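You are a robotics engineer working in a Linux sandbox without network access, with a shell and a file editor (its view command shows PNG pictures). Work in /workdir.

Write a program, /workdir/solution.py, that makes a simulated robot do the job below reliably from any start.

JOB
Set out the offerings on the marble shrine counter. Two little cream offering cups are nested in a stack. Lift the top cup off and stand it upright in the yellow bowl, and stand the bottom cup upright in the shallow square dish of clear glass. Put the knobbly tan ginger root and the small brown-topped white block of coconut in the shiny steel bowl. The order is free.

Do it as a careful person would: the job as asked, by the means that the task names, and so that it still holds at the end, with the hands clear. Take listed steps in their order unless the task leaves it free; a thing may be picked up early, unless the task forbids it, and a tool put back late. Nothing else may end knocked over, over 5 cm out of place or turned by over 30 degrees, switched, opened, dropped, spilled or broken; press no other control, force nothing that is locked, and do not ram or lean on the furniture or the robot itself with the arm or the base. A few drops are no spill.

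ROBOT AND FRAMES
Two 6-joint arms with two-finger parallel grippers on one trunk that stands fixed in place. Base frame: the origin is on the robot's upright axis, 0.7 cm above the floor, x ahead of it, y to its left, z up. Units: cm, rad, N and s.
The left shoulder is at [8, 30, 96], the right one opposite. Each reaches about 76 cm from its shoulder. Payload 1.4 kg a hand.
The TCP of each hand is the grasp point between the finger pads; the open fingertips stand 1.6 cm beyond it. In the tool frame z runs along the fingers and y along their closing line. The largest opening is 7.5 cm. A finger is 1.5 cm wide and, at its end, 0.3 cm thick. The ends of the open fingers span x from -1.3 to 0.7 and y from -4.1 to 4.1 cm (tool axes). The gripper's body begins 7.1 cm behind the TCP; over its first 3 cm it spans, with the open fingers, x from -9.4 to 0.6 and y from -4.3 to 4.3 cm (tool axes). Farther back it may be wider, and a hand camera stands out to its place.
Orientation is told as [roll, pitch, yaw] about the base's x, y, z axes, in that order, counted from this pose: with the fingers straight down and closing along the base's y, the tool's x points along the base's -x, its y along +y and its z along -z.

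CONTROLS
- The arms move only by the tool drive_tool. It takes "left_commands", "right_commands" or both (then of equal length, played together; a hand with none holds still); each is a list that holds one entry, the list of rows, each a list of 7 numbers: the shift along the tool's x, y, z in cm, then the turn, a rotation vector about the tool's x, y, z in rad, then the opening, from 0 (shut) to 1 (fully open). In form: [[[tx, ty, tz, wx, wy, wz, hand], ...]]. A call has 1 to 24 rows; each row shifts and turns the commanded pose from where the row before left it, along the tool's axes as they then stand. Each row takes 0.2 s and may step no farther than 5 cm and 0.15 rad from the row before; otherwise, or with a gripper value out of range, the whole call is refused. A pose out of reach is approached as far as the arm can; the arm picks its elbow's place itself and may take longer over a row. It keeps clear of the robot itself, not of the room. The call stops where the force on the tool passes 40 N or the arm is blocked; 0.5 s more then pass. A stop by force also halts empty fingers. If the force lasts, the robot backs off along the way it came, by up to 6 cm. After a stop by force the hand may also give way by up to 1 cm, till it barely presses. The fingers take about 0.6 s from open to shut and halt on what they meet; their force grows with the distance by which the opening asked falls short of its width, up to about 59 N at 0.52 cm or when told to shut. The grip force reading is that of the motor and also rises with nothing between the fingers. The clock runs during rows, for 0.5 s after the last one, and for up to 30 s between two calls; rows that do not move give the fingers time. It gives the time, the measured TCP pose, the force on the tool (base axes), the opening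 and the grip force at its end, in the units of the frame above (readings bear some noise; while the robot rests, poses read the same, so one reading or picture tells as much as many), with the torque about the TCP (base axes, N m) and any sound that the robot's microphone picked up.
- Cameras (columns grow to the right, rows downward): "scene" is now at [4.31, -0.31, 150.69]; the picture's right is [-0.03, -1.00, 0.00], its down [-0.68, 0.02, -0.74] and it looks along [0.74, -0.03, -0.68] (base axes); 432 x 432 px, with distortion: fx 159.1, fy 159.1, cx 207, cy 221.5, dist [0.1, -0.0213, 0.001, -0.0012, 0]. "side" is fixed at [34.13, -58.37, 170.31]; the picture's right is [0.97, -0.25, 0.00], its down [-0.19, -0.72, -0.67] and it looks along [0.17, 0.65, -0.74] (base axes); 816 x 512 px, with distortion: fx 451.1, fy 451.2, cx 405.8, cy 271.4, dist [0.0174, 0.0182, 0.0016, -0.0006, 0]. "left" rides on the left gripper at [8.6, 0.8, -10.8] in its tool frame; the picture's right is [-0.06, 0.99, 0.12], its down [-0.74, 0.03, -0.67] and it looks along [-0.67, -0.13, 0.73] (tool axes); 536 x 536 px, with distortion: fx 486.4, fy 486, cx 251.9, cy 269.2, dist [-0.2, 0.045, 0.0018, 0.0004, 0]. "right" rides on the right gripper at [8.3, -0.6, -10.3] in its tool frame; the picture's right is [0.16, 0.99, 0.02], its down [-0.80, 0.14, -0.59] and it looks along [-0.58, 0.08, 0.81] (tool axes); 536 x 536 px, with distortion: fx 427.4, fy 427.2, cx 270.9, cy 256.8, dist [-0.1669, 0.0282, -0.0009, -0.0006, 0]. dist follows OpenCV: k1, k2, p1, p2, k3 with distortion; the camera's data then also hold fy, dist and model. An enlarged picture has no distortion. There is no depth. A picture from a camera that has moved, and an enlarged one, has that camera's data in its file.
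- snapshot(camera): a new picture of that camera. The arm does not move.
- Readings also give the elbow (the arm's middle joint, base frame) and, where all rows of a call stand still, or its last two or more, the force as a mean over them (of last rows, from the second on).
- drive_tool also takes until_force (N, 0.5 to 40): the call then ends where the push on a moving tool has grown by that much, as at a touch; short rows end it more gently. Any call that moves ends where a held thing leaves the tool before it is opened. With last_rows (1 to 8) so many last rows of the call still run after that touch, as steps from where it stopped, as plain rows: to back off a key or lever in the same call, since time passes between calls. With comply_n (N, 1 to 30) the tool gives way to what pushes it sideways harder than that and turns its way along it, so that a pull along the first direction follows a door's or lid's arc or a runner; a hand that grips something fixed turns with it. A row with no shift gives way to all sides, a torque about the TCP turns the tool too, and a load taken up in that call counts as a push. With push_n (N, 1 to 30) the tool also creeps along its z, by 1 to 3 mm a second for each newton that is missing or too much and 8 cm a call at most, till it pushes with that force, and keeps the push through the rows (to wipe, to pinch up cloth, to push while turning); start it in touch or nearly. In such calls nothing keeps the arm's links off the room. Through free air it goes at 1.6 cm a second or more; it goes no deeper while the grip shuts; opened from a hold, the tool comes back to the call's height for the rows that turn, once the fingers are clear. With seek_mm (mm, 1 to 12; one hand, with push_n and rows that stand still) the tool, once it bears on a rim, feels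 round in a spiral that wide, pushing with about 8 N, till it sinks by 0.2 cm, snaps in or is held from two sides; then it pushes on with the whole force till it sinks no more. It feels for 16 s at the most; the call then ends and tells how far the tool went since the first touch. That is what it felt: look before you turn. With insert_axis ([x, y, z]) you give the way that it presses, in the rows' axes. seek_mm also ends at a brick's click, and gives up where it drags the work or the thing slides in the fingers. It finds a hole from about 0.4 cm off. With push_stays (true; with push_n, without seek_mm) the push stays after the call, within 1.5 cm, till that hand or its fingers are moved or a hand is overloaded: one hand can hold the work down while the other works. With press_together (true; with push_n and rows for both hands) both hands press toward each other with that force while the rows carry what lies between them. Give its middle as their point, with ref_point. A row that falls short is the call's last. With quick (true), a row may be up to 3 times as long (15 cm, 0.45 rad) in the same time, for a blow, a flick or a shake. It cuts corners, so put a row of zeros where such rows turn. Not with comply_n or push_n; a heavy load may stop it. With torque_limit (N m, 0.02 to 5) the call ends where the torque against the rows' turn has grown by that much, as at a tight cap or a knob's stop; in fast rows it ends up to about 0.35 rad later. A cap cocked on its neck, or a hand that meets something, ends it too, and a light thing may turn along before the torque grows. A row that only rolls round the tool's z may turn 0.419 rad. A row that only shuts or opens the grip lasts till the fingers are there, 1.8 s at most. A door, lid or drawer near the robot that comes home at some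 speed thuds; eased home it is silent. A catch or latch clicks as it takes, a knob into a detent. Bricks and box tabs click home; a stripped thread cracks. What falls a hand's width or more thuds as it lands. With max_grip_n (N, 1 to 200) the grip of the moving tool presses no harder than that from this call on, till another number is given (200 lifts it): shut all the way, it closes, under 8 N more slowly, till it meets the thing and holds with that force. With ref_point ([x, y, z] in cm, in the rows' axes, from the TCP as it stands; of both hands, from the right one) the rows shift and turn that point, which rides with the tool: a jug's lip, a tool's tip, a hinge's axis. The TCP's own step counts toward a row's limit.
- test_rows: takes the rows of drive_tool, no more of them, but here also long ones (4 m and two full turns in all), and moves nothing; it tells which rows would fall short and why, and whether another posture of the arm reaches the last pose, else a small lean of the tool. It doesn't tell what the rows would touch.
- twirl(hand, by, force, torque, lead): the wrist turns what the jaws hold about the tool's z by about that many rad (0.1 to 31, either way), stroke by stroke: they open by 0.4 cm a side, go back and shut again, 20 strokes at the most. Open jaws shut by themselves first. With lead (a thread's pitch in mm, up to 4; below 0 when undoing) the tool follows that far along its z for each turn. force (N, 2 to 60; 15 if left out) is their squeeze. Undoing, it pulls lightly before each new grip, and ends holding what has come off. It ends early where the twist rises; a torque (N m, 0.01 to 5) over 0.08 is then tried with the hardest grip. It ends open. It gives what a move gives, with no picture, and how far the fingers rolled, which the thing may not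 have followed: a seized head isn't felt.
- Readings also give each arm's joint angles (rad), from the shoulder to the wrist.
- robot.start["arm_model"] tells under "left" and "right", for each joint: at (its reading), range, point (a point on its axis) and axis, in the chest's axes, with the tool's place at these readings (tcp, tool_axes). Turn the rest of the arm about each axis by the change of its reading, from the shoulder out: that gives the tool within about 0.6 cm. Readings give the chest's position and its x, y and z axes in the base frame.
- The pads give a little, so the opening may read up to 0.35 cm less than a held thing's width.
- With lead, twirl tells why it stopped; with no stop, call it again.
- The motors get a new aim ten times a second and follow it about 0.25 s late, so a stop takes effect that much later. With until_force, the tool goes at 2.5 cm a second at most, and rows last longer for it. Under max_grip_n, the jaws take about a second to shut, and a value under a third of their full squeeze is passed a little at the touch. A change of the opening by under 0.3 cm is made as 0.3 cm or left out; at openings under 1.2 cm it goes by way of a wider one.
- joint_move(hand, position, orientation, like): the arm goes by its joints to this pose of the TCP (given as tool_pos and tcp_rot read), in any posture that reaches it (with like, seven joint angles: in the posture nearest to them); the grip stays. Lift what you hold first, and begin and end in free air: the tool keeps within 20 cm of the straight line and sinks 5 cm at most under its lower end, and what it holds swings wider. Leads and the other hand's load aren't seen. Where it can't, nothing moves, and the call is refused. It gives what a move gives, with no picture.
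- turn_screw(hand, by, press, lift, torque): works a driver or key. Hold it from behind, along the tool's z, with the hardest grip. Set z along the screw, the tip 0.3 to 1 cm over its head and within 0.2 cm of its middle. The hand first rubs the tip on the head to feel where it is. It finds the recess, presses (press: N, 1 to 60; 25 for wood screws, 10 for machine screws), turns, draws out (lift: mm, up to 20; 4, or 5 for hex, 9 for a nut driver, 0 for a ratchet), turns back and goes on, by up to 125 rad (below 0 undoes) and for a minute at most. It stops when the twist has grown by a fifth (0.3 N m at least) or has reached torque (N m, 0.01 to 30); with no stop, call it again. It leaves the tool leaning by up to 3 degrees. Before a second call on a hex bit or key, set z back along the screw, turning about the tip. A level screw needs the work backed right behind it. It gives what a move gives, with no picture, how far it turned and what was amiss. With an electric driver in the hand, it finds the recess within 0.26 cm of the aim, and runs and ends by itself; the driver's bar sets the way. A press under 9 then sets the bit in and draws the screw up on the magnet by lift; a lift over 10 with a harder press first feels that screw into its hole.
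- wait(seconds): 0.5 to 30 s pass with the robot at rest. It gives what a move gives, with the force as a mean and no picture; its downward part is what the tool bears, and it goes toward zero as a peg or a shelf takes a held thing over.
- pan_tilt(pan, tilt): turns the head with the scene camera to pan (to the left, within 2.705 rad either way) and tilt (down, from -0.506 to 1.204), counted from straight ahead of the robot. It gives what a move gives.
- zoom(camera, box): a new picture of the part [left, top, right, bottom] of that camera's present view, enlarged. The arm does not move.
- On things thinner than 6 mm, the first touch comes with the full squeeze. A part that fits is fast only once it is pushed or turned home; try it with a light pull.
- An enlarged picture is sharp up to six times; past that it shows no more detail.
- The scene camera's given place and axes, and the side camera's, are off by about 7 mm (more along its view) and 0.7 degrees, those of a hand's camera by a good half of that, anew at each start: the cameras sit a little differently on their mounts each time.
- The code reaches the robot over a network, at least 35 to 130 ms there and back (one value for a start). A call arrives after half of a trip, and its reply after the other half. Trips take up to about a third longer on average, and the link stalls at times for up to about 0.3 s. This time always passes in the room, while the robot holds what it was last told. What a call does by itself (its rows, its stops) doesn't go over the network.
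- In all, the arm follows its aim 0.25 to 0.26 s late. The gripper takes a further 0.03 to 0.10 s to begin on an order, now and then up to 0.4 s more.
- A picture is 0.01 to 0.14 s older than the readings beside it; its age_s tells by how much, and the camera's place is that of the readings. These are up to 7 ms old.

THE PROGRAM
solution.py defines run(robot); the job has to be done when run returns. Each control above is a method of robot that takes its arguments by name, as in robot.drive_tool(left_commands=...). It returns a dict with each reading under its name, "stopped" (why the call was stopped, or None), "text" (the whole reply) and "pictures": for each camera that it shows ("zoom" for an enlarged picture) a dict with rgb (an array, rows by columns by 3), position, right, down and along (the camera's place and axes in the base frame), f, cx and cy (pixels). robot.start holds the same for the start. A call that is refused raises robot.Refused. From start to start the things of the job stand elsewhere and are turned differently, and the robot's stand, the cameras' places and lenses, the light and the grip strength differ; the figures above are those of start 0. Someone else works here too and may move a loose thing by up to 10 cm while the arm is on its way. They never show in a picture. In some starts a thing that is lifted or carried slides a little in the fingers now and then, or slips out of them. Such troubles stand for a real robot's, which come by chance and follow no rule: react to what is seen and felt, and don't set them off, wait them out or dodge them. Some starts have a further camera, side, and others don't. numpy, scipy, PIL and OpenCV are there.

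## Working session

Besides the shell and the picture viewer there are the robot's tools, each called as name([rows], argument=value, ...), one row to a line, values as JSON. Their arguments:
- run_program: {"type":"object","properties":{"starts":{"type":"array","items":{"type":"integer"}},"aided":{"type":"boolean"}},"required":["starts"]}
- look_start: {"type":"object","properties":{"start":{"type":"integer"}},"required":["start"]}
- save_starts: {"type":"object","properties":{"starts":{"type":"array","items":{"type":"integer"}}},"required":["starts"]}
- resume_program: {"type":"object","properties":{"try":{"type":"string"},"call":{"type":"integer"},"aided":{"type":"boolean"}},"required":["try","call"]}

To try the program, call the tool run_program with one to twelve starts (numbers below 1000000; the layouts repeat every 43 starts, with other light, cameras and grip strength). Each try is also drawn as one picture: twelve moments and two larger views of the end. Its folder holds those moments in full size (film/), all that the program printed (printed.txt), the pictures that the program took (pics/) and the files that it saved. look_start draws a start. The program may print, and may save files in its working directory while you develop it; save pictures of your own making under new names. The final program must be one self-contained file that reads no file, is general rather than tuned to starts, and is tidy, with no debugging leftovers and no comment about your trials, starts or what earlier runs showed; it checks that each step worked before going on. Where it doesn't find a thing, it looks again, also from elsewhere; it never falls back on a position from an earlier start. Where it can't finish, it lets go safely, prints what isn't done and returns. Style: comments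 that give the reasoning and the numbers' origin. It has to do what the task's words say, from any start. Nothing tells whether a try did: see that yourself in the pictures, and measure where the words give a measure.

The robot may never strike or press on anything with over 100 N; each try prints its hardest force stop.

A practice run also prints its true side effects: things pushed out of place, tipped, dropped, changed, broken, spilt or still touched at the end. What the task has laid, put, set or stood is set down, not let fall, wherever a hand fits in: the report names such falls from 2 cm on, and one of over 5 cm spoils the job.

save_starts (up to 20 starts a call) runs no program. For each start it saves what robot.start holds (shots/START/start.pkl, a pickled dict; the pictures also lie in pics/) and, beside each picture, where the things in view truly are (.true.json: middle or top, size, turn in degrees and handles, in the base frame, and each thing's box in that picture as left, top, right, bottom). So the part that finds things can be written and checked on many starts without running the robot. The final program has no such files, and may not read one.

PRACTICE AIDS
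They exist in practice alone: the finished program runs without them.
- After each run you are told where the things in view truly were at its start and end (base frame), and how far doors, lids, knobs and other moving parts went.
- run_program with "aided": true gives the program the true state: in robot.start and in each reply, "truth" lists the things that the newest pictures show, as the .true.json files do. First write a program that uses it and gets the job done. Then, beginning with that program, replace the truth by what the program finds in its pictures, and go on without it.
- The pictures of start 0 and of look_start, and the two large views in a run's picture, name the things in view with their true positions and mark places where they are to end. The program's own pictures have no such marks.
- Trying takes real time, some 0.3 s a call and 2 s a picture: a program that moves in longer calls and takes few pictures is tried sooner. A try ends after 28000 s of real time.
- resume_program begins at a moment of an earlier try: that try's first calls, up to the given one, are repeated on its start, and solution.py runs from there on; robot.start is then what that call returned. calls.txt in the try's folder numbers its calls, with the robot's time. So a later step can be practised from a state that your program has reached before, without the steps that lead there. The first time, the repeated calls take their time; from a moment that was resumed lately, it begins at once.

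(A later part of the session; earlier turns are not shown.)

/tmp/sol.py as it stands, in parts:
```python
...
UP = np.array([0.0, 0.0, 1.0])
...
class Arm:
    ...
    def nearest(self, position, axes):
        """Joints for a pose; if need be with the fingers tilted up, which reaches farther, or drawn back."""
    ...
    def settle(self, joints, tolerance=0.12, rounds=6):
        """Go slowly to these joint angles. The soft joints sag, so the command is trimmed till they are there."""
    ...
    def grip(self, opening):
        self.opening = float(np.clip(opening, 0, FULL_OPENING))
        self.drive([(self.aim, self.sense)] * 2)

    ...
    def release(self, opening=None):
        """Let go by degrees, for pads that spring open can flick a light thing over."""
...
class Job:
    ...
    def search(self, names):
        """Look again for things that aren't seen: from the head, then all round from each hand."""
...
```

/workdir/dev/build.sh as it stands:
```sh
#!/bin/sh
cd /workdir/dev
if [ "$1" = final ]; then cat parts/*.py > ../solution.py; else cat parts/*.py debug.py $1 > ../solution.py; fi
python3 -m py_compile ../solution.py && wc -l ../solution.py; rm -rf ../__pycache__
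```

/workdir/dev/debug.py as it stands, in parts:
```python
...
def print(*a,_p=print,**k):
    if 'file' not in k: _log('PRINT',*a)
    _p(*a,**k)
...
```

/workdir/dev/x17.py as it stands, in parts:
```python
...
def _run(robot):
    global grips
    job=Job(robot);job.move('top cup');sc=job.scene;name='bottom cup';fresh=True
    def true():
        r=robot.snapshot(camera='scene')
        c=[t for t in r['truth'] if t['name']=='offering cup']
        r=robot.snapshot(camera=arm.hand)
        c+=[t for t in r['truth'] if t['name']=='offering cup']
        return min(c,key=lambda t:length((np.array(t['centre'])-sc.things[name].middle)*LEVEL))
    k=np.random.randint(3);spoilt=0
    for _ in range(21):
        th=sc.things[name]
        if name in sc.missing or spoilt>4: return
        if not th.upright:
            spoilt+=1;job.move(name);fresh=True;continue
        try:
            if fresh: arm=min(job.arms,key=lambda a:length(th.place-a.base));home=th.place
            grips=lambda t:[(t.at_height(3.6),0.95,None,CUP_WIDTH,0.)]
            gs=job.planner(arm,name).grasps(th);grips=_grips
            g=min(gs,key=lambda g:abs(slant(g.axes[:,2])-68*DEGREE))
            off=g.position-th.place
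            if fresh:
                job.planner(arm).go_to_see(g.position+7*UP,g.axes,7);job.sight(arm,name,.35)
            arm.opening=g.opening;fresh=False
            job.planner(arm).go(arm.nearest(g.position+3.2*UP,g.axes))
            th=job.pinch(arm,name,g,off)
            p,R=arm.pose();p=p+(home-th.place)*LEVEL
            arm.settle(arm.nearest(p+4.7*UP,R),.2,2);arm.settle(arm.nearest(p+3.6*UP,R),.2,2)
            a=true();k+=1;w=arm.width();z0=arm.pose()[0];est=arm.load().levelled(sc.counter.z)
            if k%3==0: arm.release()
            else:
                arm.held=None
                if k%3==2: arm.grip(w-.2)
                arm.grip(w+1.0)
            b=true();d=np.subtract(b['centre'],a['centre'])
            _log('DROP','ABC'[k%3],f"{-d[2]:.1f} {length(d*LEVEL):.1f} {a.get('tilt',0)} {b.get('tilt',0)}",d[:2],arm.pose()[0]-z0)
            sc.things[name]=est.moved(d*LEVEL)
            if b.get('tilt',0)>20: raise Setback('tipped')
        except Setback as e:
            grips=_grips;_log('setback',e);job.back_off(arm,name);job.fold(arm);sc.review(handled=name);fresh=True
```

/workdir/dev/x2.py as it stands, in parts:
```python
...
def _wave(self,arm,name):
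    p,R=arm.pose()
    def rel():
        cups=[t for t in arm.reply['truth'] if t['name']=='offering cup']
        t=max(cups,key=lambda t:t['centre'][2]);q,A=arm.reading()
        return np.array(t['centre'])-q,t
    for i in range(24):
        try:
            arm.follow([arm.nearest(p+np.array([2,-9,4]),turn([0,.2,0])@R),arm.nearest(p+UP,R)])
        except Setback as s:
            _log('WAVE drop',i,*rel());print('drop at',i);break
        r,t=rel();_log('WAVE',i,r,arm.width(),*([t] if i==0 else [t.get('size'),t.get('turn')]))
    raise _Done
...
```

run_program(starts=[0,6,7,10,13,49,56,53], aided=true)

```text
start 0: the program ran to its end; ended at 492 s after 325 calls; force stops 0; side effects: offering cup tipped; picture: runs/096_start0/film.png
truly, at the start (base frame, cm): offering cup middle [56.4, -3.5, 97.3], turned -174.0 degrees; yellow dish middle [67.2, -5.9, 97.4], turned 78.0 degrees; offering cup middle [56.4, -3.5, 96.1], turned -174.0 degrees; glass ashtray middle [56.4, -30.9, 95.7], turned 178.0 degrees; fresh ginger root middle [56.5, 27.2, 95.4], turned -103.0 degrees; weighing bowl middle [66.1, 13.5, 97.1], turned -99.0 degrees; dried coconut piece middle [59.4, 41.8, 95.1], turned -78.0 degrees; incense bowl middle [55.7, 54.6, 98.9], turned -175.0 degrees; pagoda ornament middle [68.6, 36.5, 105.8], turned -175.0 degrees; pagoda ornament middle [77.7, -25.8, 109.8], turned -127.0 degrees
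truly, at the end (base frame, cm): offering cup middle [67.5, -5.9, 96.5], turned 178.0 degrees; yellow dish middle [67.0, -6.0, 97.4], turned 76.0 degrees; offering cup middle [51.5, -21.5, 96.1], turned 141.0 degrees; glass ashtray middle [56.4, -30.9, 95.7], turned 178.0 degrees; fresh ginger root middle [56.5, 27.2, 95.4], turned -103.0 degrees; weighing bowl middle [66.1, 13.5, 97.1], turned -99.0 degrees; dried coconut piece middle [59.4, 41.8, 95.1], turned -78.0 degrees
Moving the bottom cup: the load slipped out of the right hand.
Moving the bottom cup: the bottom cup is no longer where it was.

start 6: the program crashed; ended at 138 s after 97 calls; force stops 0; side effects: offering cup broken; offering cup was dropped, not set down; offering cup was let fall 6096 cm into its place; picture: runs/096_start6/film.png
truly, at the start (base frame, cm): offering cup middle [55.2, -4.6, 97.4], turned 179.0 degrees; yellow dish middle [55.9, -18.3, 97.5], turned -12.0 degrees; offering cup middle [55.2, -4.6, 96.2], turned 179.0 degrees; glass ashtray middle [56.4, -33.3, 95.7], turned -87.0 degrees; fresh ginger root middle [63.2, 34.0, 95.5], turned -42.0 degrees; weighing bowl middle [64.5, 2.8, 97.2], turned -92.0 degrees; dried coconut piece middle [61.8, 22.8, 95.2], turned 108.0 degrees; incense bowl middle [61.3, 51.0, 99.0], turned -133.0 degrees; pagoda ornament middle [73.6, 34.3, 107.2], turned 141.0 degrees
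truly, at the end (base frame, cm): offering cup middle [55.7, -18.4, 96.6], turned 164.0 degrees; yellow dish middle [55.9, -18.3, 97.5], turned -12.0 degrees; offering cup middle [-2121.0, -169.1, -5999.6], turned -164.0 degrees; glass ashtray middle [56.4, -33.3, 95.7], turned -87.0 degrees; fresh ginger root middle [63.2, 34.0, 95.5], turned -42.0 degrees; weighing bowl middle [64.5, 2.8, 97.2], turned -92.0 degrees; dried coconut piece middle [61.8, 22.8, 95.2], turned 108.0 degrees; pagoda ornament middle [73.0, -20.8, 110.3], turned 157.0 degrees; pagoda ornament middle [73.6, 34.3, 107.2], turned 141.0 degrees
Traceback (most recent call last):
  File "solution.py", line 1986, in run
    try: _run(_Spy(robot))
         ~~~~^^^^^^^^^^^^^
  File "solution.py", line 2026, in _run
    g=min(gs,key=lambda g:abs(slant(g.axes[:,2])-68*DEGREE))
ValueError: min() iterable argument is empty

start 7: the program ran to its end; ended at 693 s after 563 calls; force stops 0; side effects: none; picture: runs/096_start7/film.png
truly, at the start (base frame, cm): offering cup middle [54.8, 6.5, 98.7], turned 179.0 degrees; yellow dish middle [65.8, 0.2, 98.7], turned -178.0 degrees; offering cup middle [54.8, 6.5, 97.5], turned 179.0 degrees; glass ashtray middle [50.6, -27.8, 97.0], turned 16.0 degrees; fresh ginger root middle [61.9, 39.0, 96.8], turned 108.0 degrees; weighing bowl middle [64.7, 21.9, 98.5], turned -145.0 degrees; dried coconut piece middle [55.0, 47.5, 96.5], turned 76.0 degrees
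truly, at the end (base frame, cm): offering cup middle [66.0, 0.0, 97.9], turned 169.0 degrees; yellow dish middle [65.8, 0.2, 98.7], turned -178.0 degrees; offering cup middle [52.9, -3.0, 97.5], turned 99.0 degrees; glass ashtray middle [50.6, -27.8, 97.0], turned 16.0 degrees; fresh ginger root middle [61.9, 39.0, 96.8], turned 108.0 degrees; weighing bowl middle [64.7, 21.9, 98.5], turned -145.0 degrees; dried coconut piece middle [55.0, 47.5, 96.5], turned 76.0 degrees; pagoda ornament middle [72.1, -19.5, 110.4], turned 171.0 degrees; pagoda ornament middle [71.3, -42.1, 114.9], turned -134.0 degrees

start 10: the program ran to its end; ended at 570 s after 490 calls; force stops 0; side effects: offering cup tipped; offering cup was let fall 3 cm into its place; picture: runs/096_start10/film.png
truly, at the start (base frame, cm): offering cup middle [59.8, -8.7, 97.5], turned -179.0 degrees; yellow dish middle [63.3, -24.7, 97.6], turned 101.0 degrees; offering cup middle [59.8, -8.7, 96.4], turned -179.0 degrees; glass ashtray middle [64.2, -39.4, 95.9], turned -175.0 degrees; fresh ginger root middle [58.0, 32.3, 95.7], turned -165.0 degrees; weighing bowl middle [65.4, 4.7, 97.3], turned -174.0 degrees; dried coconut piece middle [64.4, 25.1, 95.4], turned 2.0 degrees; incense bowl middle [63.2, 46.9, 99.1], turned -134.0 degrees; pagoda ornament middle [77.7, 33.7, 106.7], turned 144.0 degrees; pagoda ornament middle [78.6, -26.0, 110.1], turned 172.0 degrees
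truly, at the end (base frame, cm): offering cup middle [64.2, -24.1, 96.8], turned 166.0 degrees; yellow dish middle [63.3, -24.7, 97.6], turned 101.0 degrees; offering cup middle [52.2, -10.6, 96.3], turned 62.0 degrees; glass ashtray middle [64.2, -39.4, 95.9], turned -175.0 degrees; fresh ginger root middle [58.0, 32.3, 95.7], turned -165.0 degrees; weighing bowl middle [65.4, 4.7, 97.3], turned -174.0 degrees; dried coconut piece middle [64.4, 25.1, 95.4], turned 2.0 degrees
Moving the bottom cup: the bottom cup is no longer where it was.
Moving the bottom cup: the bottom cup is no longer where it was.

start 13: the program crashed; ended at 384 s after 325 calls; force stops 0; side effects: offering cup broken; offering cup was dropped, not set down; offering cup was let fall 6096 cm into its place; picture: runs/096_start13/film.png
truly, at the start (base frame, cm): offering cup middle [59.0, -4.3, 98.7], turned -177.0 degrees; yellow dish middle [63.8, -17.2, 98.8], turned 17.0 degrees; offering cup middle [59.0, -4.3, 97.5], turned -177.0 degrees; glass ashtray middle [58.6, -31.0, 97.0], turned -180.0 degrees; fresh ginger root middle [53.9, 32.9, 96.8], turned -76.0 degrees; weighing bowl middle [64.6, 12.8, 98.5], turned 164.0 degrees; dried coconut piece middle [60.3, 37.1, 96.5], turned 79.0 degrees; pagoda ornament middle [75.7, -26.3, 111.4], turned 137.0 degrees; incense bowl middle [60.9, 54.1, 100.3], turned -141.0 degrees
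truly, at the end (base frame, cm): offering cup middle [64.1, -17.3, 97.9], turned 169.0 degrees; yellow dish middle [63.9, -17.3, 98.8], turned 17.0 degrees; offering cup middle [-2102.0, -299.7, -5997.5], turned 177.0 degrees; glass ashtray middle [58.6, -31.0, 97.0], turned -180.0 degrees; fresh ginger root middle [53.9, 32.9, 96.8], turned -76.0 degrees; weighing bowl middle [64.6, 12.8, 98.5], turned 164.0 degrees; dried coconut piece middle [60.3, 37.1, 96.5], turned 79.0 degrees; pagoda ornament middle [75.7, -55.4, 115.1], turned 159.0 degrees; pagoda ornament middle [75.7, -26.3, 111.4], turned 137.0 degrees; offering vase middle [64.7, -76.2, 103.9], turned -155.0 degrees
Traceback (most recent call last):
  File "solution.py", line 1986, in run
    try: _run(_Spy(robot))
         ~~~~^^^^^^^^^^^^^
  File "solution.py", line 2026, in _run
    g=min(gs,key=lambda g:abs(slant(g.axes[:,2])-68*DEGREE))
ValueError: min() iterable argument is empty

start 49: the program crashed; ended at 127 s after 104 calls; force stops 0; side effects: offering cup was dragged, not carried; picture: runs/096_start49/film.png
truly, at the start (base frame, cm): offering cup middle [55.2, -4.6, 97.4], turned 179.0 degrees; yellow dish middle [55.9, -18.3, 97.5], turned -12.0 degrees; offering cup middle [55.2, -4.6, 96.2], turned 179.0 degrees; glass ashtray middle [56.4, -33.3, 95.7], turned -87.0 degrees; fresh ginger root middle [63.2, 34.0, 95.5], turned -42.0 degrees; weighing bowl middle [64.5, 2.8, 97.2], turned -92.0 degrees; dried coconut piece middle [61.8, 22.8, 95.2], turned 108.0 degrees; incense bowl middle [61.3, 51.0, 99.0], turned -133.0 degrees; pagoda ornament middle [73.6, 34.3, 107.2], turned 141.0 degrees
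truly, at the end (base frame, cm): offering cup middle [56.2, -18.3, 96.6], turned 178.0 degrees; yellow dish middle [55.9, -18.3, 97.5], turned -12.0 degrees; offering cup middle [62.7, -10.6, 96.2], turned 178.0 degrees; glass ashtray middle [56.4, -33.3, 95.7], turned -87.0 degrees; fresh ginger root middle [63.2, 34.0, 95.5], turned -42.0 degrees; weighing bowl middle [64.5, 2.8, 97.2], turned -92.0 degrees; dried coconut piece middle [61.8, 22.8, 95.2], turned 108.0 degrees
Traceback (most recent call last):
  File "solution.py", line 1986, in run
    try: _run(_Spy(robot))
         ~~~~^^^^^^^^^^^^^
  File "solution.py", line 2026, in _run
    g=min(gs,key=lambda g:abs(slant(g.axes[:,2])-68*DEGREE))
ValueError: min() iterable argument is empty

start 56: the program ran to its end; ended at 711 s after 516 calls; force stops 0; side effects: none; picture: runs/096_start56/film.png
truly, at the start (base frame, cm): offering cup middle [59.0, -4.3, 98.7], turned -177.0 degrees; yellow dish middle [63.8, -17.2, 98.8], turned 17.0 degrees; offering cup middle [59.0, -4.3, 97.5], turned -177.0 degrees; glass ashtray middle [58.6, -31.0, 97.0], turned -180.0 degrees; fresh ginger root middle [53.9, 32.9, 96.8], turned -76.0 degrees; weighing bowl middle [64.6, 12.8, 98.5], turned 164.0 degrees; dried coconut piece middle [60.3, 37.1, 96.5], turned 79.0 degrees; pagoda ornament middle [75.7, -26.3, 111.4], turned 137.0 degrees; incense bowl middle [60.9, 54.1, 100.3], turned -141.0 degrees
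truly, at the end (base frame, cm): offering cup middle [64.1, -17.1, 97.9], turned 165.0 degrees; yellow dish middle [63.8, -17.1, 98.8], turned 17.0 degrees; offering cup middle [55.7, 23.7, 97.5], turned -2.0 degrees; glass ashtray middle [58.6, -31.0, 97.0], turned -180.0 degrees; fresh ginger root middle [53.9, 32.9, 96.8], turned -76.0 degrees; weighing bowl middle [64.6, 12.8, 98.5], turned 164.0 degrees; dried coconut piece middle [60.3, 37.1, 96.5], turned 79.0 degrees

start 53: the program ran to its end; ended at 608 s after 521 calls; force stops 0; side effects: offering cup tipped; offering cup was let fall 4 cm into its place; picture: runs/096_start53/film.png
truly, at the start (base frame, cm): offering cup middle [59.8, -8.7, 97.5], turned -179.0 degrees; yellow dish middle [63.3, -24.7, 97.6], turned 101.0 degrees; offering cup middle [59.8, -8.7, 96.4], turned -179.0 degrees; glass ashtray middle [64.2, -39.4, 95.9], turned -175.0 degrees; fresh ginger root middle [58.0, 32.3, 95.7], turned -165.0 degrees; weighing bowl middle [65.4, 4.7, 97.3], turned -174.0 degrees; dried coconut piece middle [64.4, 25.1, 95.4], turned 2.0 degrees; incense bowl middle [63.2, 46.9, 99.1], turned -134.0 degrees; pagoda ornament middle [77.7, 33.7, 106.7], turned 144.0 degrees; pagoda ornament middle [78.6, -26.0, 110.1], turned 172.0 degrees
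truly, at the end (base frame, cm): offering cup middle [64.2, -23.9, 96.8], turned 166.0 degrees; yellow dish middle [63.3, -24.8, 97.6], turned 101.0 degrees; offering cup middle [57.5, 22.0, 96.4], turned -174.0 degrees; glass ashtray middle [64.2, -39.4, 95.9], turned -175.0 degrees; fresh ginger root middle [57.9, 32.6, 95.7], turned -170.0 degrees; weighing bowl middle [65.4, 4.7, 97.3], turned -174.0 degrees; dried coconut piece middle [64.4, 25.1, 95.4], turned 2.0 degrees
```

```bash
cd /workdir/runs; for s in A B C; do echo $s; grep -h "DROP $s" 096_*/log.txt | awk '{printf "%s/%s/%s ", $5,$6,$8; n++; if($8>20)t++; else {m+=$6;k++}} END{print "\nn",n,"tipped",t+0,"mean shift",m/k}'; done; grep -l Traceback 096_*/log.txt
```

```text
A
3.2/4.4/76 3.7/0.1/0 3.7/0.1/0 3.6/0.1/0 3.7/0.1/0 3.6/0.0/0 3.7/4.7/76 3.7/0.1/0 3.7/0.1/0 3.4/5.1/75 3.7/0.1/0 3.7/0.0/0 3.6/0.0/0 3.6/3.0/76 3.5/0.1/0 3.8/5.4/76 3.5/0.0/0 3.7/4.5/76 3.8/5.3/76 3.3/18.4/0 3.5/0.0/0 3.6/0.0/0 3.5/0.0/0 3.5/0.0/0 3.7/0.0/0 3.7/0.0/0 
n 26 tipped 7 mean shift 1.01053
B
3.6/4.8/75 3.5/0.1/0 3.5/0.0/0 3.4/0.0/0 3.7/0.0/0 3.5/0.1/0 3.6/0.0/0 3.6/0.0/0 3.8/0.0/0 3.4/29.5/0 3.6/0.0/0 3.5/0.0/0 3.4/0.0/0 3.6/0.0/0 3.6/0.1/0 3.7/3.6/74 3.8/0.0/0 3.6/0.0/0 3.7/0.0/0 3.4/0.0/0 3.2/0.0/0 3.5/0.0/0 3.7/3.6/74 3.6/0.0/0 
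n 24 tipped 3 mean shift 1.41905
C
3.7/4.9/77 3.7/4.2/75 3.6/0.1/0 3.6/0.0/0 3.3/4.9/76 3.7/0.0/0 3.5/3.9/77 3.8/0.2/0 3.8/0.0/0 3.6/0.0/0 3.5/0.1/0 3.7/0.0/0 3.7/0.1/0 3.7/0.0/0 3.4/4.6/75 3.8/0.0/0 3.8/0.0/0 3.7/4.6/76 3.6/0.1/0 3.8/5.0/74 3.7/0.0/0 3.7/0.0/0 3.4/4.4/75 3.4/0.0/0 
n 24 tipped 8 mean shift 0.0375
096_start13/log.txt
096_start49/log.txt
096_start6/log.txt
```

```bash
cd /workdir/runs; for d in 096_*; do echo $d; grep -h "DROP" $d/log.txt | awk '{s=($8>20)?"TIP":"ok "; $1="";$3=""; print s,$0}' | tr -s ' ' | awk '/TIP/{print "  "$0;next} {printf "%s%s,", $3,$6} END{print ""}'; done; cd /tmp; python3 - <<'EOF'
import re,glob,numpy as np
T=[];O=[]
for f in glob.glob('/workdir/runs/096_*/log.txt'):
    for l in open(f):
        m=re.search(r'DROP (\w) (\S+) (\S+) (\S+) (\S+) \[(.*?)\] \[(.*?)\]',l)
        if m: (T if float(m[5])>20 else O).append(round(float(np.linalg.norm(np.array(m[7].split(),float))),2))
print(sorted(T));print(sorted(O))
EOF
```

```text
096_start0
  TIP 151.0 A 3.2 4.4 1 76 [-2.3 3.8] [ 0.1 -0.08 0.26]
  TIP 299.4 B 3.6 4.8 0 75 [-4.6 1.2] [-0. 0.03 -0.07]
  TIP 398.0 C 3.7 4.9 0 77 [-4.6 -1.7] [ 0.14 -0.1 0.13]

096_start10
  TIP 123.5 C 3.7 4.2 0 75 [ 4.1 -0.7] [-0.01 0.01 0.01]
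A1,B0,C0,A1,B0,C1,A0,B0,  TIP 320.5 C 3.3 4.9 2 76 [-2.9 4. ] [0.09 0.04 0.14]
A0,B0,C0,A0,B0,  TIP 504.4 C 3.5 3.9 0 77 [-3.7 -1.3] [-0. -0.02 -0.01]

096_start13
B0,C0,  TIP 163.3 A 3.7 4.7 3 76 [ 4.6 -0.8] [ 0.15 -0. 0.12]
B1,C0,A1,B0,C0,A0,B0,
096_start49

096_start53
  TIP 122.7 A 3.4 5.1 1 75 [-5. -0.8] [ 0.04 -0.08 0.01]
B0,C0,A0,B0,C1,A0,B0,C0,A0,B0,C0,  TIP 366.0 A 3.6 3.0 1 76 [-1.3 2.7] [ 0.25 -0.01 0.36]
B0,  TIP 501.1 C 3.4 4.6 2 75 [-3.3 -3.2] [ 0.09 -0.07 0.19]
A1,  TIP 601.8 B 3.7 3.6 1 74 [ 0.4 -3.6] [-0.01 -0.01 0.01]

096_start56
C0,  TIP 129.2 A 3.8 5.4 3 76 [3.5 4.1] [-0.01 0.02 0.01]
B0,C1,A1,B0,  TIP 382.9 C 3.7 4.6 0 76 [-4.6 -0.5] [-0.01 0.01 -0. ]
  TIP 481.6 A 3.7 4.5 1 76 [-2.5 -3.8] [-0.03 0.05 -0.33]
B0,C1,  TIP 641.7 A 3.8 5.3 1 76 [0.3 5.3] [ 0.09 -0.08 0.03]

096_start6
A1,
096_start7
A1,B0,  TIP 170.6 C 3.8 5.0 0 74 [-4.4 2.4] [ 0.01 -0.04 0.02]
A1,B1,C0,A0,B1,C0,A0,  TIP 455.4 B 3.7 3.6 2 74 [-1.2 3.4] [ 0.01 -0.03 -0.04]
  TIP 549.8 C 3.4 4.4 1 75 [-2.6 3.5] [0.12 0.03 0.19]
A0,B0,C0,A0,
[0.01, 0.02, 0.02, 0.02, 0.02, 0.05, 0.05, 0.08, 0.09, 0.12, 0.17, 0.19, 0.22, 0.22, 0.23, 0.29, 0.34, 0.44]
[0.0, 0.01, 0.01, 0.01, 0.02, 0.02, 0.02, 0.02, 0.02, 0.02, 0.02, 0.03, 0.03, 0.03, 0.03, 0.04, 0.04, 0.04, 0.04, 0.04, 0.05, 0.05, 0.05, 0.05, 0.06, 0.06, 0.07, 0.07, 0.07, 0.08, 0.08, 0.08, 0.09, 0.09, 0.09, 0.1, 0.11, 0.11, 0.12, 0.12, 0.15, 0.15, 0.15, 0.16, 0.17, 0.2, 0.2, 0.2, 0.21, 0.22, 0.23, 0.23, 0.23, 0.23, 0.29, 0.3]
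```

```bash
cd /workdir/dev; python3 - <<'EOF'
s=open('x17.py').read()
s=s.replace("grips=_grips\n            g=min","grips=_grips\n            if not gs: return\n            g=min")
s=s.replace("arm.settle(arm.nearest(p+4.7*UP,R),.2,2);arm.settle(arm.nearest(p+3.6*UP,R),.2,2)","k+=1;h=(2.0,2.7)[k//2%2];arm.settle(arm.nearest(p+(h+1.1)*UP,R),.2,2);arm.settle(arm.nearest(p+h*UP,R),.2,2)")
s=s.replace("a=true();k+=1;","a=true();").replace("if k%3==0: arm.release()","if k%2==0: arm.release()").replace("                if k%3==2: arm.grip(w-.2)\n","").replace("'ABC'[k%3]","'AB'[k%2]").replace("randint(3)","randint(4)").replace("range(21)","range(24)")
open('x17.py','w').write(s)
EOF
sh build.sh x17.py
```

```text
2046 ../solution.py
```

run_program(starts=[7,10,56,53,14,3,96], aided=true)

```text
start 7: the program ran to its end; ended at 541 s after 390 calls; force stops 0; side effects: none; picture: runs/097_start7/film.png
truly, at the start (base frame, cm): offering cup middle [54.8, 6.5, 98.7], turned 179.0 degrees; yellow dish middle [65.8, 0.2, 98.7], turned -178.0 degrees; offering cup middle [54.8, 6.5, 97.5], turned 179.0 degrees; glass ashtray middle [50.6, -27.8, 97.0], turned 16.0 degrees; fresh ginger root middle [61.9, 39.0, 96.8], turned 108.0 degrees; weighing bowl middle [64.7, 21.9, 98.5], turned -145.0 degrees; dried coconut piece middle [55.0, 47.5, 96.5], turned 76.0 degrees
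truly, at the end (base frame, cm): offering cup middle [66.1, 0.1, 97.9], turned 172.0 degrees; yellow dish middle [65.7, -0.2, 98.7], turned -174.0 degrees; offering cup middle [52.4, -15.4, 97.5], turned 124.0 degrees; glass ashtray middle [50.6, -27.8, 97.0], turned 16.0 degrees; fresh ginger root middle [61.9, 39.0, 96.8], turned 108.0 degrees; weighing bowl middle [64.7, 21.9, 98.5], turned -145.0 degrees; dried coconut piece middle [55.0, 47.5, 96.5], turned 76.0 degrees
Moving the bottom cup: the load slipped out of the right hand.
Moving the bottom cup: the fingers missed the bottom cup.

start 10: the program ran to its end; ended at 701 s after 625 calls; force stops 0; side effects: none; picture: runs/097_start10/film.png
truly, at the start (base frame, cm): offering cup middle [59.8, -8.7, 97.5], turned -179.0 degrees; yellow dish middle [63.3, -24.7, 97.6], turned 101.0 degrees; offering cup middle [59.8, -8.7, 96.4], turned -179.0 degrees; glass ashtray middle [64.2, -39.4, 95.9], turned -175.0 degrees; fresh ginger root middle [58.0, 32.3, 95.7], turned -165.0 degrees; weighing bowl middle [65.4, 4.7, 97.3], turned -174.0 degrees; dried coconut piece middle [64.4, 25.1, 95.4], turned 2.0 degrees; incense bowl middle [63.2, 46.9, 99.1], turned -134.0 degrees; pagoda ornament middle [77.7, 33.7, 106.7], turned 144.0 degrees; pagoda ornament middle [78.6, -26.0, 110.1], turned 172.0 degrees
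truly, at the end (base frame, cm): offering cup middle [63.9, -24.0, 96.8], turned 166.0 degrees; yellow dish middle [63.3, -24.7, 97.6], turned 101.0 degrees; offering cup middle [58.2, -11.4, 96.4], turned 128.0 degrees; glass ashtray middle [64.2, -39.4, 95.9], turned -175.0 degrees; fresh ginger root middle [58.0, 32.3, 95.7], turned -165.0 degrees; weighing bowl middle [65.6, 4.8, 97.3], turned -172.0 degrees; dried coconut piece middle [64.4, 25.1, 95.4], turned 2.0 degrees; pagoda ornament middle [78.6, -26.0, 110.1], turned 172.0 degrees

start 56: the program ran to its end; ended at 595 s after 507 calls; force stops 0; side effects: offering cup is still touched; picture: runs/097_start56/film.png
truly, at the start (base frame, cm): offering cup middle [59.0, -4.3, 98.7], turned -177.0 degrees; yellow dish middle [63.8, -17.2, 98.8], turned 17.0 degrees; offering cup middle [59.0, -4.3, 97.5], turned -177.0 degrees; glass ashtray middle [58.6, -31.0, 97.0], turned -180.0 degrees; fresh ginger root middle [53.9, 32.9, 96.8], turned -76.0 degrees; weighing bowl middle [64.6, 12.8, 98.5], turned 164.0 degrees; dried coconut piece middle [60.3, 37.1, 96.5], turned 79.0 degrees; pagoda ornament middle [75.7, -26.3, 111.4], turned 137.0 degrees; incense bowl middle [60.9, 54.1, 100.3], turned -141.0 degrees
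truly, at the end (base frame, cm): offering cup middle [64.0, -17.1, 97.9], turned 169.0 degrees; yellow dish middle [63.8, -17.2, 98.8], turned 17.0 degrees; offering cup middle [16.7, -8.5, 102.0], turned -45.0 degrees; glass ashtray middle [58.6, -31.0, 97.0], turned -180.0 degrees; fresh ginger root middle [53.9, 32.9, 96.8], turned -76.0 degrees; weighing bowl middle [64.6, 12.8, 98.5], turned 164.0 degrees; dried coconut piece middle [60.3, 37.1, 96.5], turned 79.0 degrees
Moving the bottom cup: the load slipped out of the right hand.
Moving the bottom cup: the right arm was stopped.

start 53: the program ran to its end; ended at 749 s after 662 calls; force stops 0; side effects: none; picture: runs/097_start53/film.png
truly, at the start (base frame, cm): offering cup middle [59.8, -8.7, 97.5], turned -179.0 degrees; yellow dish middle [63.3, -24.7, 97.6], turned 101.0 degrees; offering cup middle [59.8, -8.7, 96.4], turned -179.0 degrees; glass ashtray middle [64.2, -39.4, 95.9], turned -175.0 degrees; fresh ginger root middle [58.0, 32.3, 95.7], turned -165.0 degrees; weighing bowl middle [65.4, 4.7, 97.3], turned -174.0 degrees; dried coconut piece middle [64.4, 25.1, 95.4], turned 2.0 degrees; incense bowl middle [63.2, 46.9, 99.1], turned -134.0 degrees; pagoda ornament middle [77.7, 33.7, 106.7], turned 144.0 degrees; pagoda ornament middle [78.6, -26.0, 110.1], turned 172.0 degrees
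truly, at the end (base frame, cm): offering cup middle [64.5, -24.1, 96.8], turned 169.0 degrees; yellow dish middle [63.5, -25.1, 97.6], turned 104.0 degrees; offering cup middle [58.4, -14.3, 96.4], turned 37.0 degrees; glass ashtray middle [64.2, -39.4, 95.9], turned -175.0 degrees; fresh ginger root middle [58.0, 32.3, 95.7], turned -165.0 degrees; weighing bowl middle [65.4, 4.7, 97.3], turned -174.0 degrees; dried coconut piece middle [64.4, 25.1, 95.4], turned 2.0 degrees; pagoda ornament middle [78.6, -26.0, 110.1], turned 172.0 degrees

start 14: the program ran to its end; ended at 336 s after 243 calls; force stops 0; side effects: offering cup tipped; offering cup was let fall 2 cm into its place; picture: runs/097_start14/film.png
truly, at the start (base frame, cm): offering cup middle [56.3, -2.1, 97.5], turned 176.0 degrees; yellow dish middle [71.9, -4.5, 97.6], turned 76.0 degrees; offering cup middle [56.3, -2.1, 96.3], turned 176.0 degrees; glass ashtray middle [57.3, -27.1, 95.7], turned -53.0 degrees; fresh ginger root middle [60.6, 22.9, 95.6], turned 90.0 degrees; weighing bowl middle [54.7, 8.9, 97.3], turned 172.0 degrees; dried coconut piece middle [59.1, 31.5, 95.3], turned -54.0 degrees; pagoda ornament middle [73.6, 36.0, 105.6], turned 133.0 degrees; incense bowl middle [65.6, 53.0, 99.0], turned 133.0 degrees
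truly, at the end (base frame, cm): offering cup middle [71.7, -4.3, 96.7], turned 168.0 degrees; yellow dish middle [71.9, -4.5, 97.6], turned 76.0 degrees; offering cup middle [50.5, -56.9, 96.3], turned 126.0 degrees; glass ashtray middle [57.3, -27.1, 95.7], turned -53.0 degrees; fresh ginger root middle [60.6, 22.9, 95.6], turned 90.0 degrees; weighing bowl middle [54.7, 8.9, 97.3], turned 172.0 degrees; dried coconut piece middle [59.1, 31.5, 95.3], turned -54.0 degrees

start 3: the program ran to its end; ended at 633 s after 461 calls; force stops 0; side effects: none; picture: runs/097_start3/film.png
truly, at the start (base frame, cm): offering cup middle [54.7, -7.7, 98.7], turned 174.0 degrees; yellow dish middle [70.0, -16.8, 98.8], turned -178.0 degrees; offering cup middle [54.7, -7.7, 97.6], turned 174.0 degrees; glass ashtray middle [55.9, -40.5, 97.1], turned 48.0 degrees; fresh ginger root middle [65.2, 19.7, 96.9], turned 154.0 degrees; weighing bowl middle [71.5, 2.4, 98.5], turned -32.0 degrees; dried coconut piece middle [54.5, 26.9, 96.6], turned -176.0 degrees; incense bowl middle [64.4, 48.0, 100.3], turned 135.0 degrees; pagoda ornament middle [78.3, 22.2, 107.0], turned -180.0 degrees; pagoda ornament middle [72.3, -34.8, 111.7], turned -150.0 degrees
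truly, at the end (base frame, cm): offering cup middle [70.1, -16.5, 98.0], turned 161.0 degrees; yellow dish middle [69.9, -16.8, 98.8], turned -179.0 degrees; offering cup middle [47.3, -49.4, 97.6], turned 91.0 degrees; glass ashtray middle [55.9, -40.5, 97.1], turned 48.0 degrees; fresh ginger root middle [65.2, 19.7, 96.9], turned 154.0 degrees; weighing bowl middle [71.5, 2.4, 98.5], turned -32.0 degrees; dried coconut piece middle [54.5, 26.9, 96.6], turned -176.0 degrees

start 96: the program ran to its end; ended at 180 s after 127 calls; force stops 0; side effects: offering cup tipped; offering cup broken; offering cup was dropped, not set down; offering cup was dropped, not set down; offering cup was let fall 7 cm into its place; picture: runs/097_start96/film.png
truly, at the start (base frame, cm): offering cup middle [59.8, -8.7, 97.5], turned -179.0 degrees; yellow dish middle [63.3, -24.7, 97.6], turned 101.0 degrees; offering cup middle [59.8, -8.7, 96.4], turned -179.0 degrees; glass ashtray middle [64.2, -39.4, 95.9], turned -175.0 degrees; fresh ginger root middle [58.0, 32.3, 95.7], turned -165.0 degrees; weighing bowl middle [65.4, 4.7, 97.3], turned -174.0 degrees; dried coconut piece middle [64.4, 25.1, 95.4], turned 2.0 degrees; incense bowl middle [63.2, 46.9, 99.1], turned -134.0 degrees; pagoda ornament middle [77.7, 33.7, 106.7], turned 144.0 degrees; pagoda ornament middle [78.6, -26.0, 110.1], turned 172.0 degrees
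truly, at the end (base frame, cm): offering cup middle [63.9, -25.8, 96.8], turned 30.0 degrees; yellow dish middle [63.8, -24.9, 97.6], turned 96.0 degrees; offering cup middle [-2109.1, -253.3, -6000.3], turned -84.0 degrees; glass ashtray middle [64.2, -39.4, 95.9], turned -175.0 degrees; fresh ginger root middle [58.0, 32.3, 95.7], turned -165.0 degrees; weighing bowl middle [65.4, 4.7, 97.3], turned -174.0 degrees; dried coconut piece middle [64.4, 25.1, 95.4], turned 2.0 degrees
Moving the top cup: the load slipped out of the right hand.
```

```bash
cd /workdir/runs; for s in A B; do for r in "0 2.35" "2.35 9"; do set -- $r; grep -h "DROP $s" 097_*/log.txt | awk -v a=$1 -v b=$2 -v s=$s '$5>a&&$5<=b{n++; if($8>20){t++;l=l" "$5}} END{print s,a,"n",n,"tipped",t+0,l}'; done; done
```

```text
A 0 n 20 tipped 8  2.1 1.8 1.7 2.3 1.9 2.0 1.8 1.5
A 2.35 n 19 tipped 2  2.8 2.8
B 0 n 18 tipped 7  1.7 1.6 1.7 1.6 1.8 1.7 1.9
B 2.35 n 21 tipped 5  2.5 2.5 2.6 2.4 2.9
```

```bash
cd /workdir/runs; python3 - <<'EOF'
import glob,re
n=0
for f in sorted(glob.glob('0[4-9]*/log.txt')):
    L=open(f).read().splitlines(); n+=1
    for i,l in enumerate(L):
        if 'slipped' in l and 'PRINT' in l:
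            m=re.search(r'(top cup|bottom cup|ginger|coconut)',l)
            nm=m[1][:3] if m else '???'
            prev=[x.split()[2]+(' '+x.split()[3] if x.split()[2]=='confirm' else '') for x in L[max(0,i-6):i] if len(x.split())>3 and x.split()[2] not in('STOPPED','STOCK','look')]
            s=next((x for x in L[i:] if ' survey ' in x),'')
            st=re.search(r'\|'+nm.replace('?','x')+r' ([^|]*)',s)
            print(f[:-8],nm,prev[-3:],'->',st and st[1][:28])
print(n)
EOF
grep -B12 -A3 "slipped" 097_start96/log.txt | cut -c1-200 | head -24
```

```text
042_start102 top ['part', 'landing', 'TRUTH'] -> 58.2,-9.5 1.29 L75/-120 
042_start102 bot ['settle', 'confirm bottom', 'grip'] -> 59.9,29.8 1.38 L75/87 19.4s
042_start102 bot ['settle', 'confirm bottom', 'grip'] -> 61.3,30.5 1.39 19.8s
042_start102 bot ['settle', 'confirm bottom', 'grip'] -> 61.5,33.4 1.36 L75/82 21.3s
042_start97 bot ['confirm bottom', 'grip', 'landing'] -> 66.1,-10.3 1.25 L75/-53 8.8s
045_start156 top ['part', 'part', 'landing'] -> 41.6,-5.3 1.76 L180/-88 
053_start27 top ['part', 'part', 'settle'] -> 38.2,11.7 1.41 1.2s
059_start188 top ['part', 'part', 'landing'] -> 59.1,-21.6 1.49H 
070_start275 top ['confirm top', 'grip', 'DEPTH'] -> 53.4,-3.1 1.37 1.7s
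074_start42 top ['part', 'part', 'part'] -> 56.3,9.0 1.48 2.0s
078_start63 top ['confirm top', 'grip', 'landing'] -> 61.8,-8.0 1.39 L75/-41 
078_start63 top ['confirm top', 'grip', 'landing'] -> 65.3,-14.8 1.38 L75/-31 
081_start63 top ['part', 'part', 'part'] -> 60.9,2.1 1.39 1.4s
092_start312 top ['part', 'part', 'landing'] -> 61.4,-3.9 1.41 L75/168 
096_start0 bot ['settle', 'confirm bottom', 'grip'] -> 53.2,-19.5 1.41 L75/-122 12.
097_start56 bot ['confirm bottom', 'grip', 'landing'] -> 55.9,-7.9 1.51 L75/-113 12.7
097_start7 bot ['settle', 'confirm bottom', 'grip'] -> 53.9,2.2 1.46 L75/-104 13.1s
097_start96 top ['part', 'landing', 'TRUTH'] -> 61.0,-23.4 1.34 L75/-56 
205
 41   71.8    part 0.53 z 0.10 lean 1 [(59.5, -8.8, 99.8, 1), (59.7, -8.6, 96.4, 0)]
 41   71.8    part 0.55 z 0.36 lean 1 [(59.5, -8.8, 99.8, 1), (59.7, -8.6, 96.4, 0)]
 41   71.8    part 0.49 z 0.63 lean 2 [(59.5, -8.8, 99.8, 1), (59.7, -8.6, 96.4, 0)]
 41   71.8    part 0.42 z 1.05 lean 6 [(59.5, -8.8, 99.8, 1), (59.7, -8.6, 96.4, 0)]
 41   71.8    part 0.29 z 1.42 lean 4 [(59.5, -8.8, 99.8, 1), (59.7, -8.6, 96.4, 0)]
 41   71.8    part 0.19 z 1.95 lean 2 [(59.5, -8.8, 99.8, 1), (59.7, -8.6, 96.4, 0)]
 41   71.8    part 0.18 z 2.43 lean 2 [(59.5, -8.8, 99.8, 1), (59.7, -8.6, 96.4, 0)]
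 43   73.8   look r reg [-0.62  0.61 -0.89] [ 4.2  -1.99  1.39] held [ 1.16 -0.    2.45] lean 0 0.68
 43   73.8   landing 0.16 yaw 6 tilt 40 fall 0.00 total -0.01 0.0s
 44   77.7 STOPPED stopped in row 9 (right hand): the held thing left the tool; the commanded pose is now the measured one
 44   77.7 TRUTH moved yellow [63.3, -24.7, 97.6] [63.8, -24.9, 97.6]
 44   77.7 STOCK right [0.05 0.16 0.26] []
 44   77.7 PRINT Moving the top cup: the load slipped out of the right hand.
 52   83.7 survey |yel 62.2,-24.0 1.62 |ste 63.9,5.5 1.44 |gla 63.1,-38.7 1.43 |gin 56.7,33.5 1.48 |coc 63.1,26.1 1.37 |top 61.0,-23.4 1.34 L75/-56 |bot 58.4,-7.8 1.35 12.9s
 52   83.7   truth |cup0 63.9,-25.8 y30 t74 |yell 63.8,-24.9 y96 t0 |cup1 59.7,-8.6 y-179 t0 |glas 64.2,-39.4 y-175 t0 |ging 58.0,32.3 y-165 t0 |stee 65.4,4.7 y-174 t0 |coco 64.4,25.1 y2 t0
 54  101.3   look r reg [-0.29  1.25 -0.54] [ 3.75 -1.75  0.77]
```

```bash
cd /workdir/runs; grep -B7 -A2 "was stopped" 097_start56/log.txt | cut -c1-260; grep -h "STOCK" 09[67]_*/log.txt | cut -c1-230
```

```text
495  581.8   look r reg [-2.48  0.5   0.64] [-2.41  0.91 -0.49]
495  581.8   confirm bottom cup 0.75 [-0.28  0.04  0.08]
497  584.4   settle [-0.06  0.03 -0.04] trim [ 0 -9 -1 -1 -7  4] F [-0.9, -0.9, -1.8]
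498  584.4   look r reg [-2.35  0.28  0.58] [-2.34  0.75 -0.34]
498  584.4   confirm bottom cup 0.64 [ 0.02 -0.04  0.03]
499  587.1 STOPPED stopped in row 1 (right hand): the held thing left the tool; the commanded pose is now the measured one
499  587.1 STOCK right [ 0.28 -0.07 -0.28] []
499  587.1 PRINT Moving the bottom cup: the right arm was stopped.
507  594.4 survey |yel 62.6,-16.4 1.55 |ste 63.1,13.5 1.43 |gla 57.9,-30.5 1.42 |gin 52.3,33.5 1.56 |coc 58.7,37.8 1.29 |top 62.2,-16.2 1.55H |bot MISSING 13.3s
507  594.4   truth |cup0 64.0,-17.1 y169 t0 |yell 63.8,-17.2 y17 t0 |cup1 16.7,-8.5 y-45 t32 |glas 58.6,-31.0 y-180 t0 |ging 53.9,32.9 y-76 t0 |stee 64.6,12.8 y164 t0 |coco 60.3,37.1 y79 t0
305  450.0 STOCK right [-0.23  0.03 -0.6 ] []
298  344.9 STOCK right [-0.23  0.22 -0.49] []
515  608.0 STOCK left [ 0.28 -0.26  0.66] []
221  275.5 STOCK right [-0.08  0.1  -0.98] []
314  369.7 STOCK right [-0.09  0.19 -0.79] []
468  525.7 STOCK right [ 0.54 -0.12  0.49] []
463  517.4 STOCK right [ 0.08  0.11 -0.95] []
464  518.3 STOCK right [-0.13  0.15 -5.36] []
482  552.7 STOCK right [-1.42 41.8   1.15] []
499  587.1 STOCK right [ 0.28 -0.07 -0.28] []
115  182.3 STOCK right [-0.19  0.29 -0.74] []
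 44   77.7 STOCK right [0.05 0.16 0.26] []
```

```bash
cd /workdir/runs; awk '$1>=456 && $1<=492' 097_start56/log.txt | grep -v "transfer\|glance" | cut -c1-210
```

```text
457  508.8   look r reg [-2.18  0.13  0.61] [-2.04  1.64 -0.39]
457  508.8   confirm bottom cup 0.80 [ 0.04  0.18 -0.07]
460  512.2   settle [-0.02 -0.12 -0.08] trim [-1  2  6 -6  3  6] F [-5.5, -1.9, -0.6]
461  512.2   look r NOREG [-2.18  0.13  0.68] [-2.04  1.64 -0.39]
461  512.2   confirm bottom cup 0.84 [-0.05  0.    0.02]
462  514.2   grip 0.00 -> 4.65 28.10
463  517.4 STOPPED stopped in row 4 (right hand): the held thing left the tool; the commanded pose is now the measured one
463  517.4 STOCK right [ 0.08  0.11 -0.95] []
463  517.4 setback the load slipped out of the right hand
464  518.3 STOPPED stopped in row 1 (right hand): the held thing left the tool; the commanded pose is now the measured one
464  518.3 STOCK right [-0.13  0.15 -5.36] []
471  522.8 survey |yel 62.6,-16.4 1.54 |ste 63.1,13.5 1.42 |gla 57.9,-30.5 1.41 |gin 52.3,33.5 1.56 |coc 58.7,37.8 1.28 |top 62.2,-16.2 1.55H |bot 54.9,-5.9 1.31 L75/51 13.7s
471  522.8   truth |cup0 64.0,-17.1 y169 t0 |yell 63.8,-17.2 y17 t0 |cup1 57.2,-5.2 y176 t76 |glas 58.6,-31.0 y-180 t0 |ging 53.9,32.9 y-76 t0 |stee 64.6,12.8 y164 t0 |coco 60.3,37.1 y79 t0
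473  542.6   look r reg [-2.28  0.08  0.69] [-2.25  1.24 -0.11]
473  542.6   confirm bottom cup 0.77 [-0.09 -0.06  0.05]
476  546.0   look r reg [-1.87 -0.18  0.49] [-1.99  1.33  0.12]
476  546.0   confirm bottom cup 0.76 [0.04 0.01 0.05]
477  547.6   settle [-0.03  0.04 -0.08] trim [0 0 0 0 0 0] F [-12.5, -6.4, -4.7]
478  547.6   look r reg [-1.97 -0.    0.48] [-2.11  1.5  -0.01]
478  547.6   confirm bottom cup 0.69 [-0.   -0.01  0.05]
479  549.9   grip 0.00 -> 4.46 26.80
481  551.5   look r reg [-1.97  0.07  0.47] [-1.85  1.47 -0.15] held [1.62 0.   0.14] lean 72 0.69
481  551.5   landing 15.87 yaw -15 tilt 92 fall 0.00 total 0.34 0.0s
482  552.7 STOPPED stopped in row 1 (right hand): the held thing left the tool; the commanded pose is now the measured one
482  552.7 STOCK right [-1.42 41.8   1.15] []
482  552.7 PRINT Moving the bottom cup: the load slipped out of the right hand.
490  558.5 survey |yel 62.6,-16.4 1.54 |ste 63.1,13.5 1.42 |gla 57.9,-30.5 1.41 |gin 52.3,33.5 1.55 |coc 58.7,37.8 1.29 |top 62.2,-16.2 1.55H |bot 55.9,-7.9 1.51 L75/-113 12.7s
490  558.5   truth |cup0 64.0,-17.1 y169 t0 |yell 63.8,-17.2 y17 t0 |cup1 56.3,-10.2 y-165 t76 |glas 58.6,-31.0 y-180 t0 |ging 53.9,32.9 y-76 t0 |stee 64.6,12.8 y164 t0 |coco 60.3,37.1 y79 t0
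492  578.3   look r reg [-2.48  0.57  0.82] [-2.28  0.83 -0.42]
492  578.3   confirm bottom cup 0.72 [ 0.02  0.   -0.01]
```

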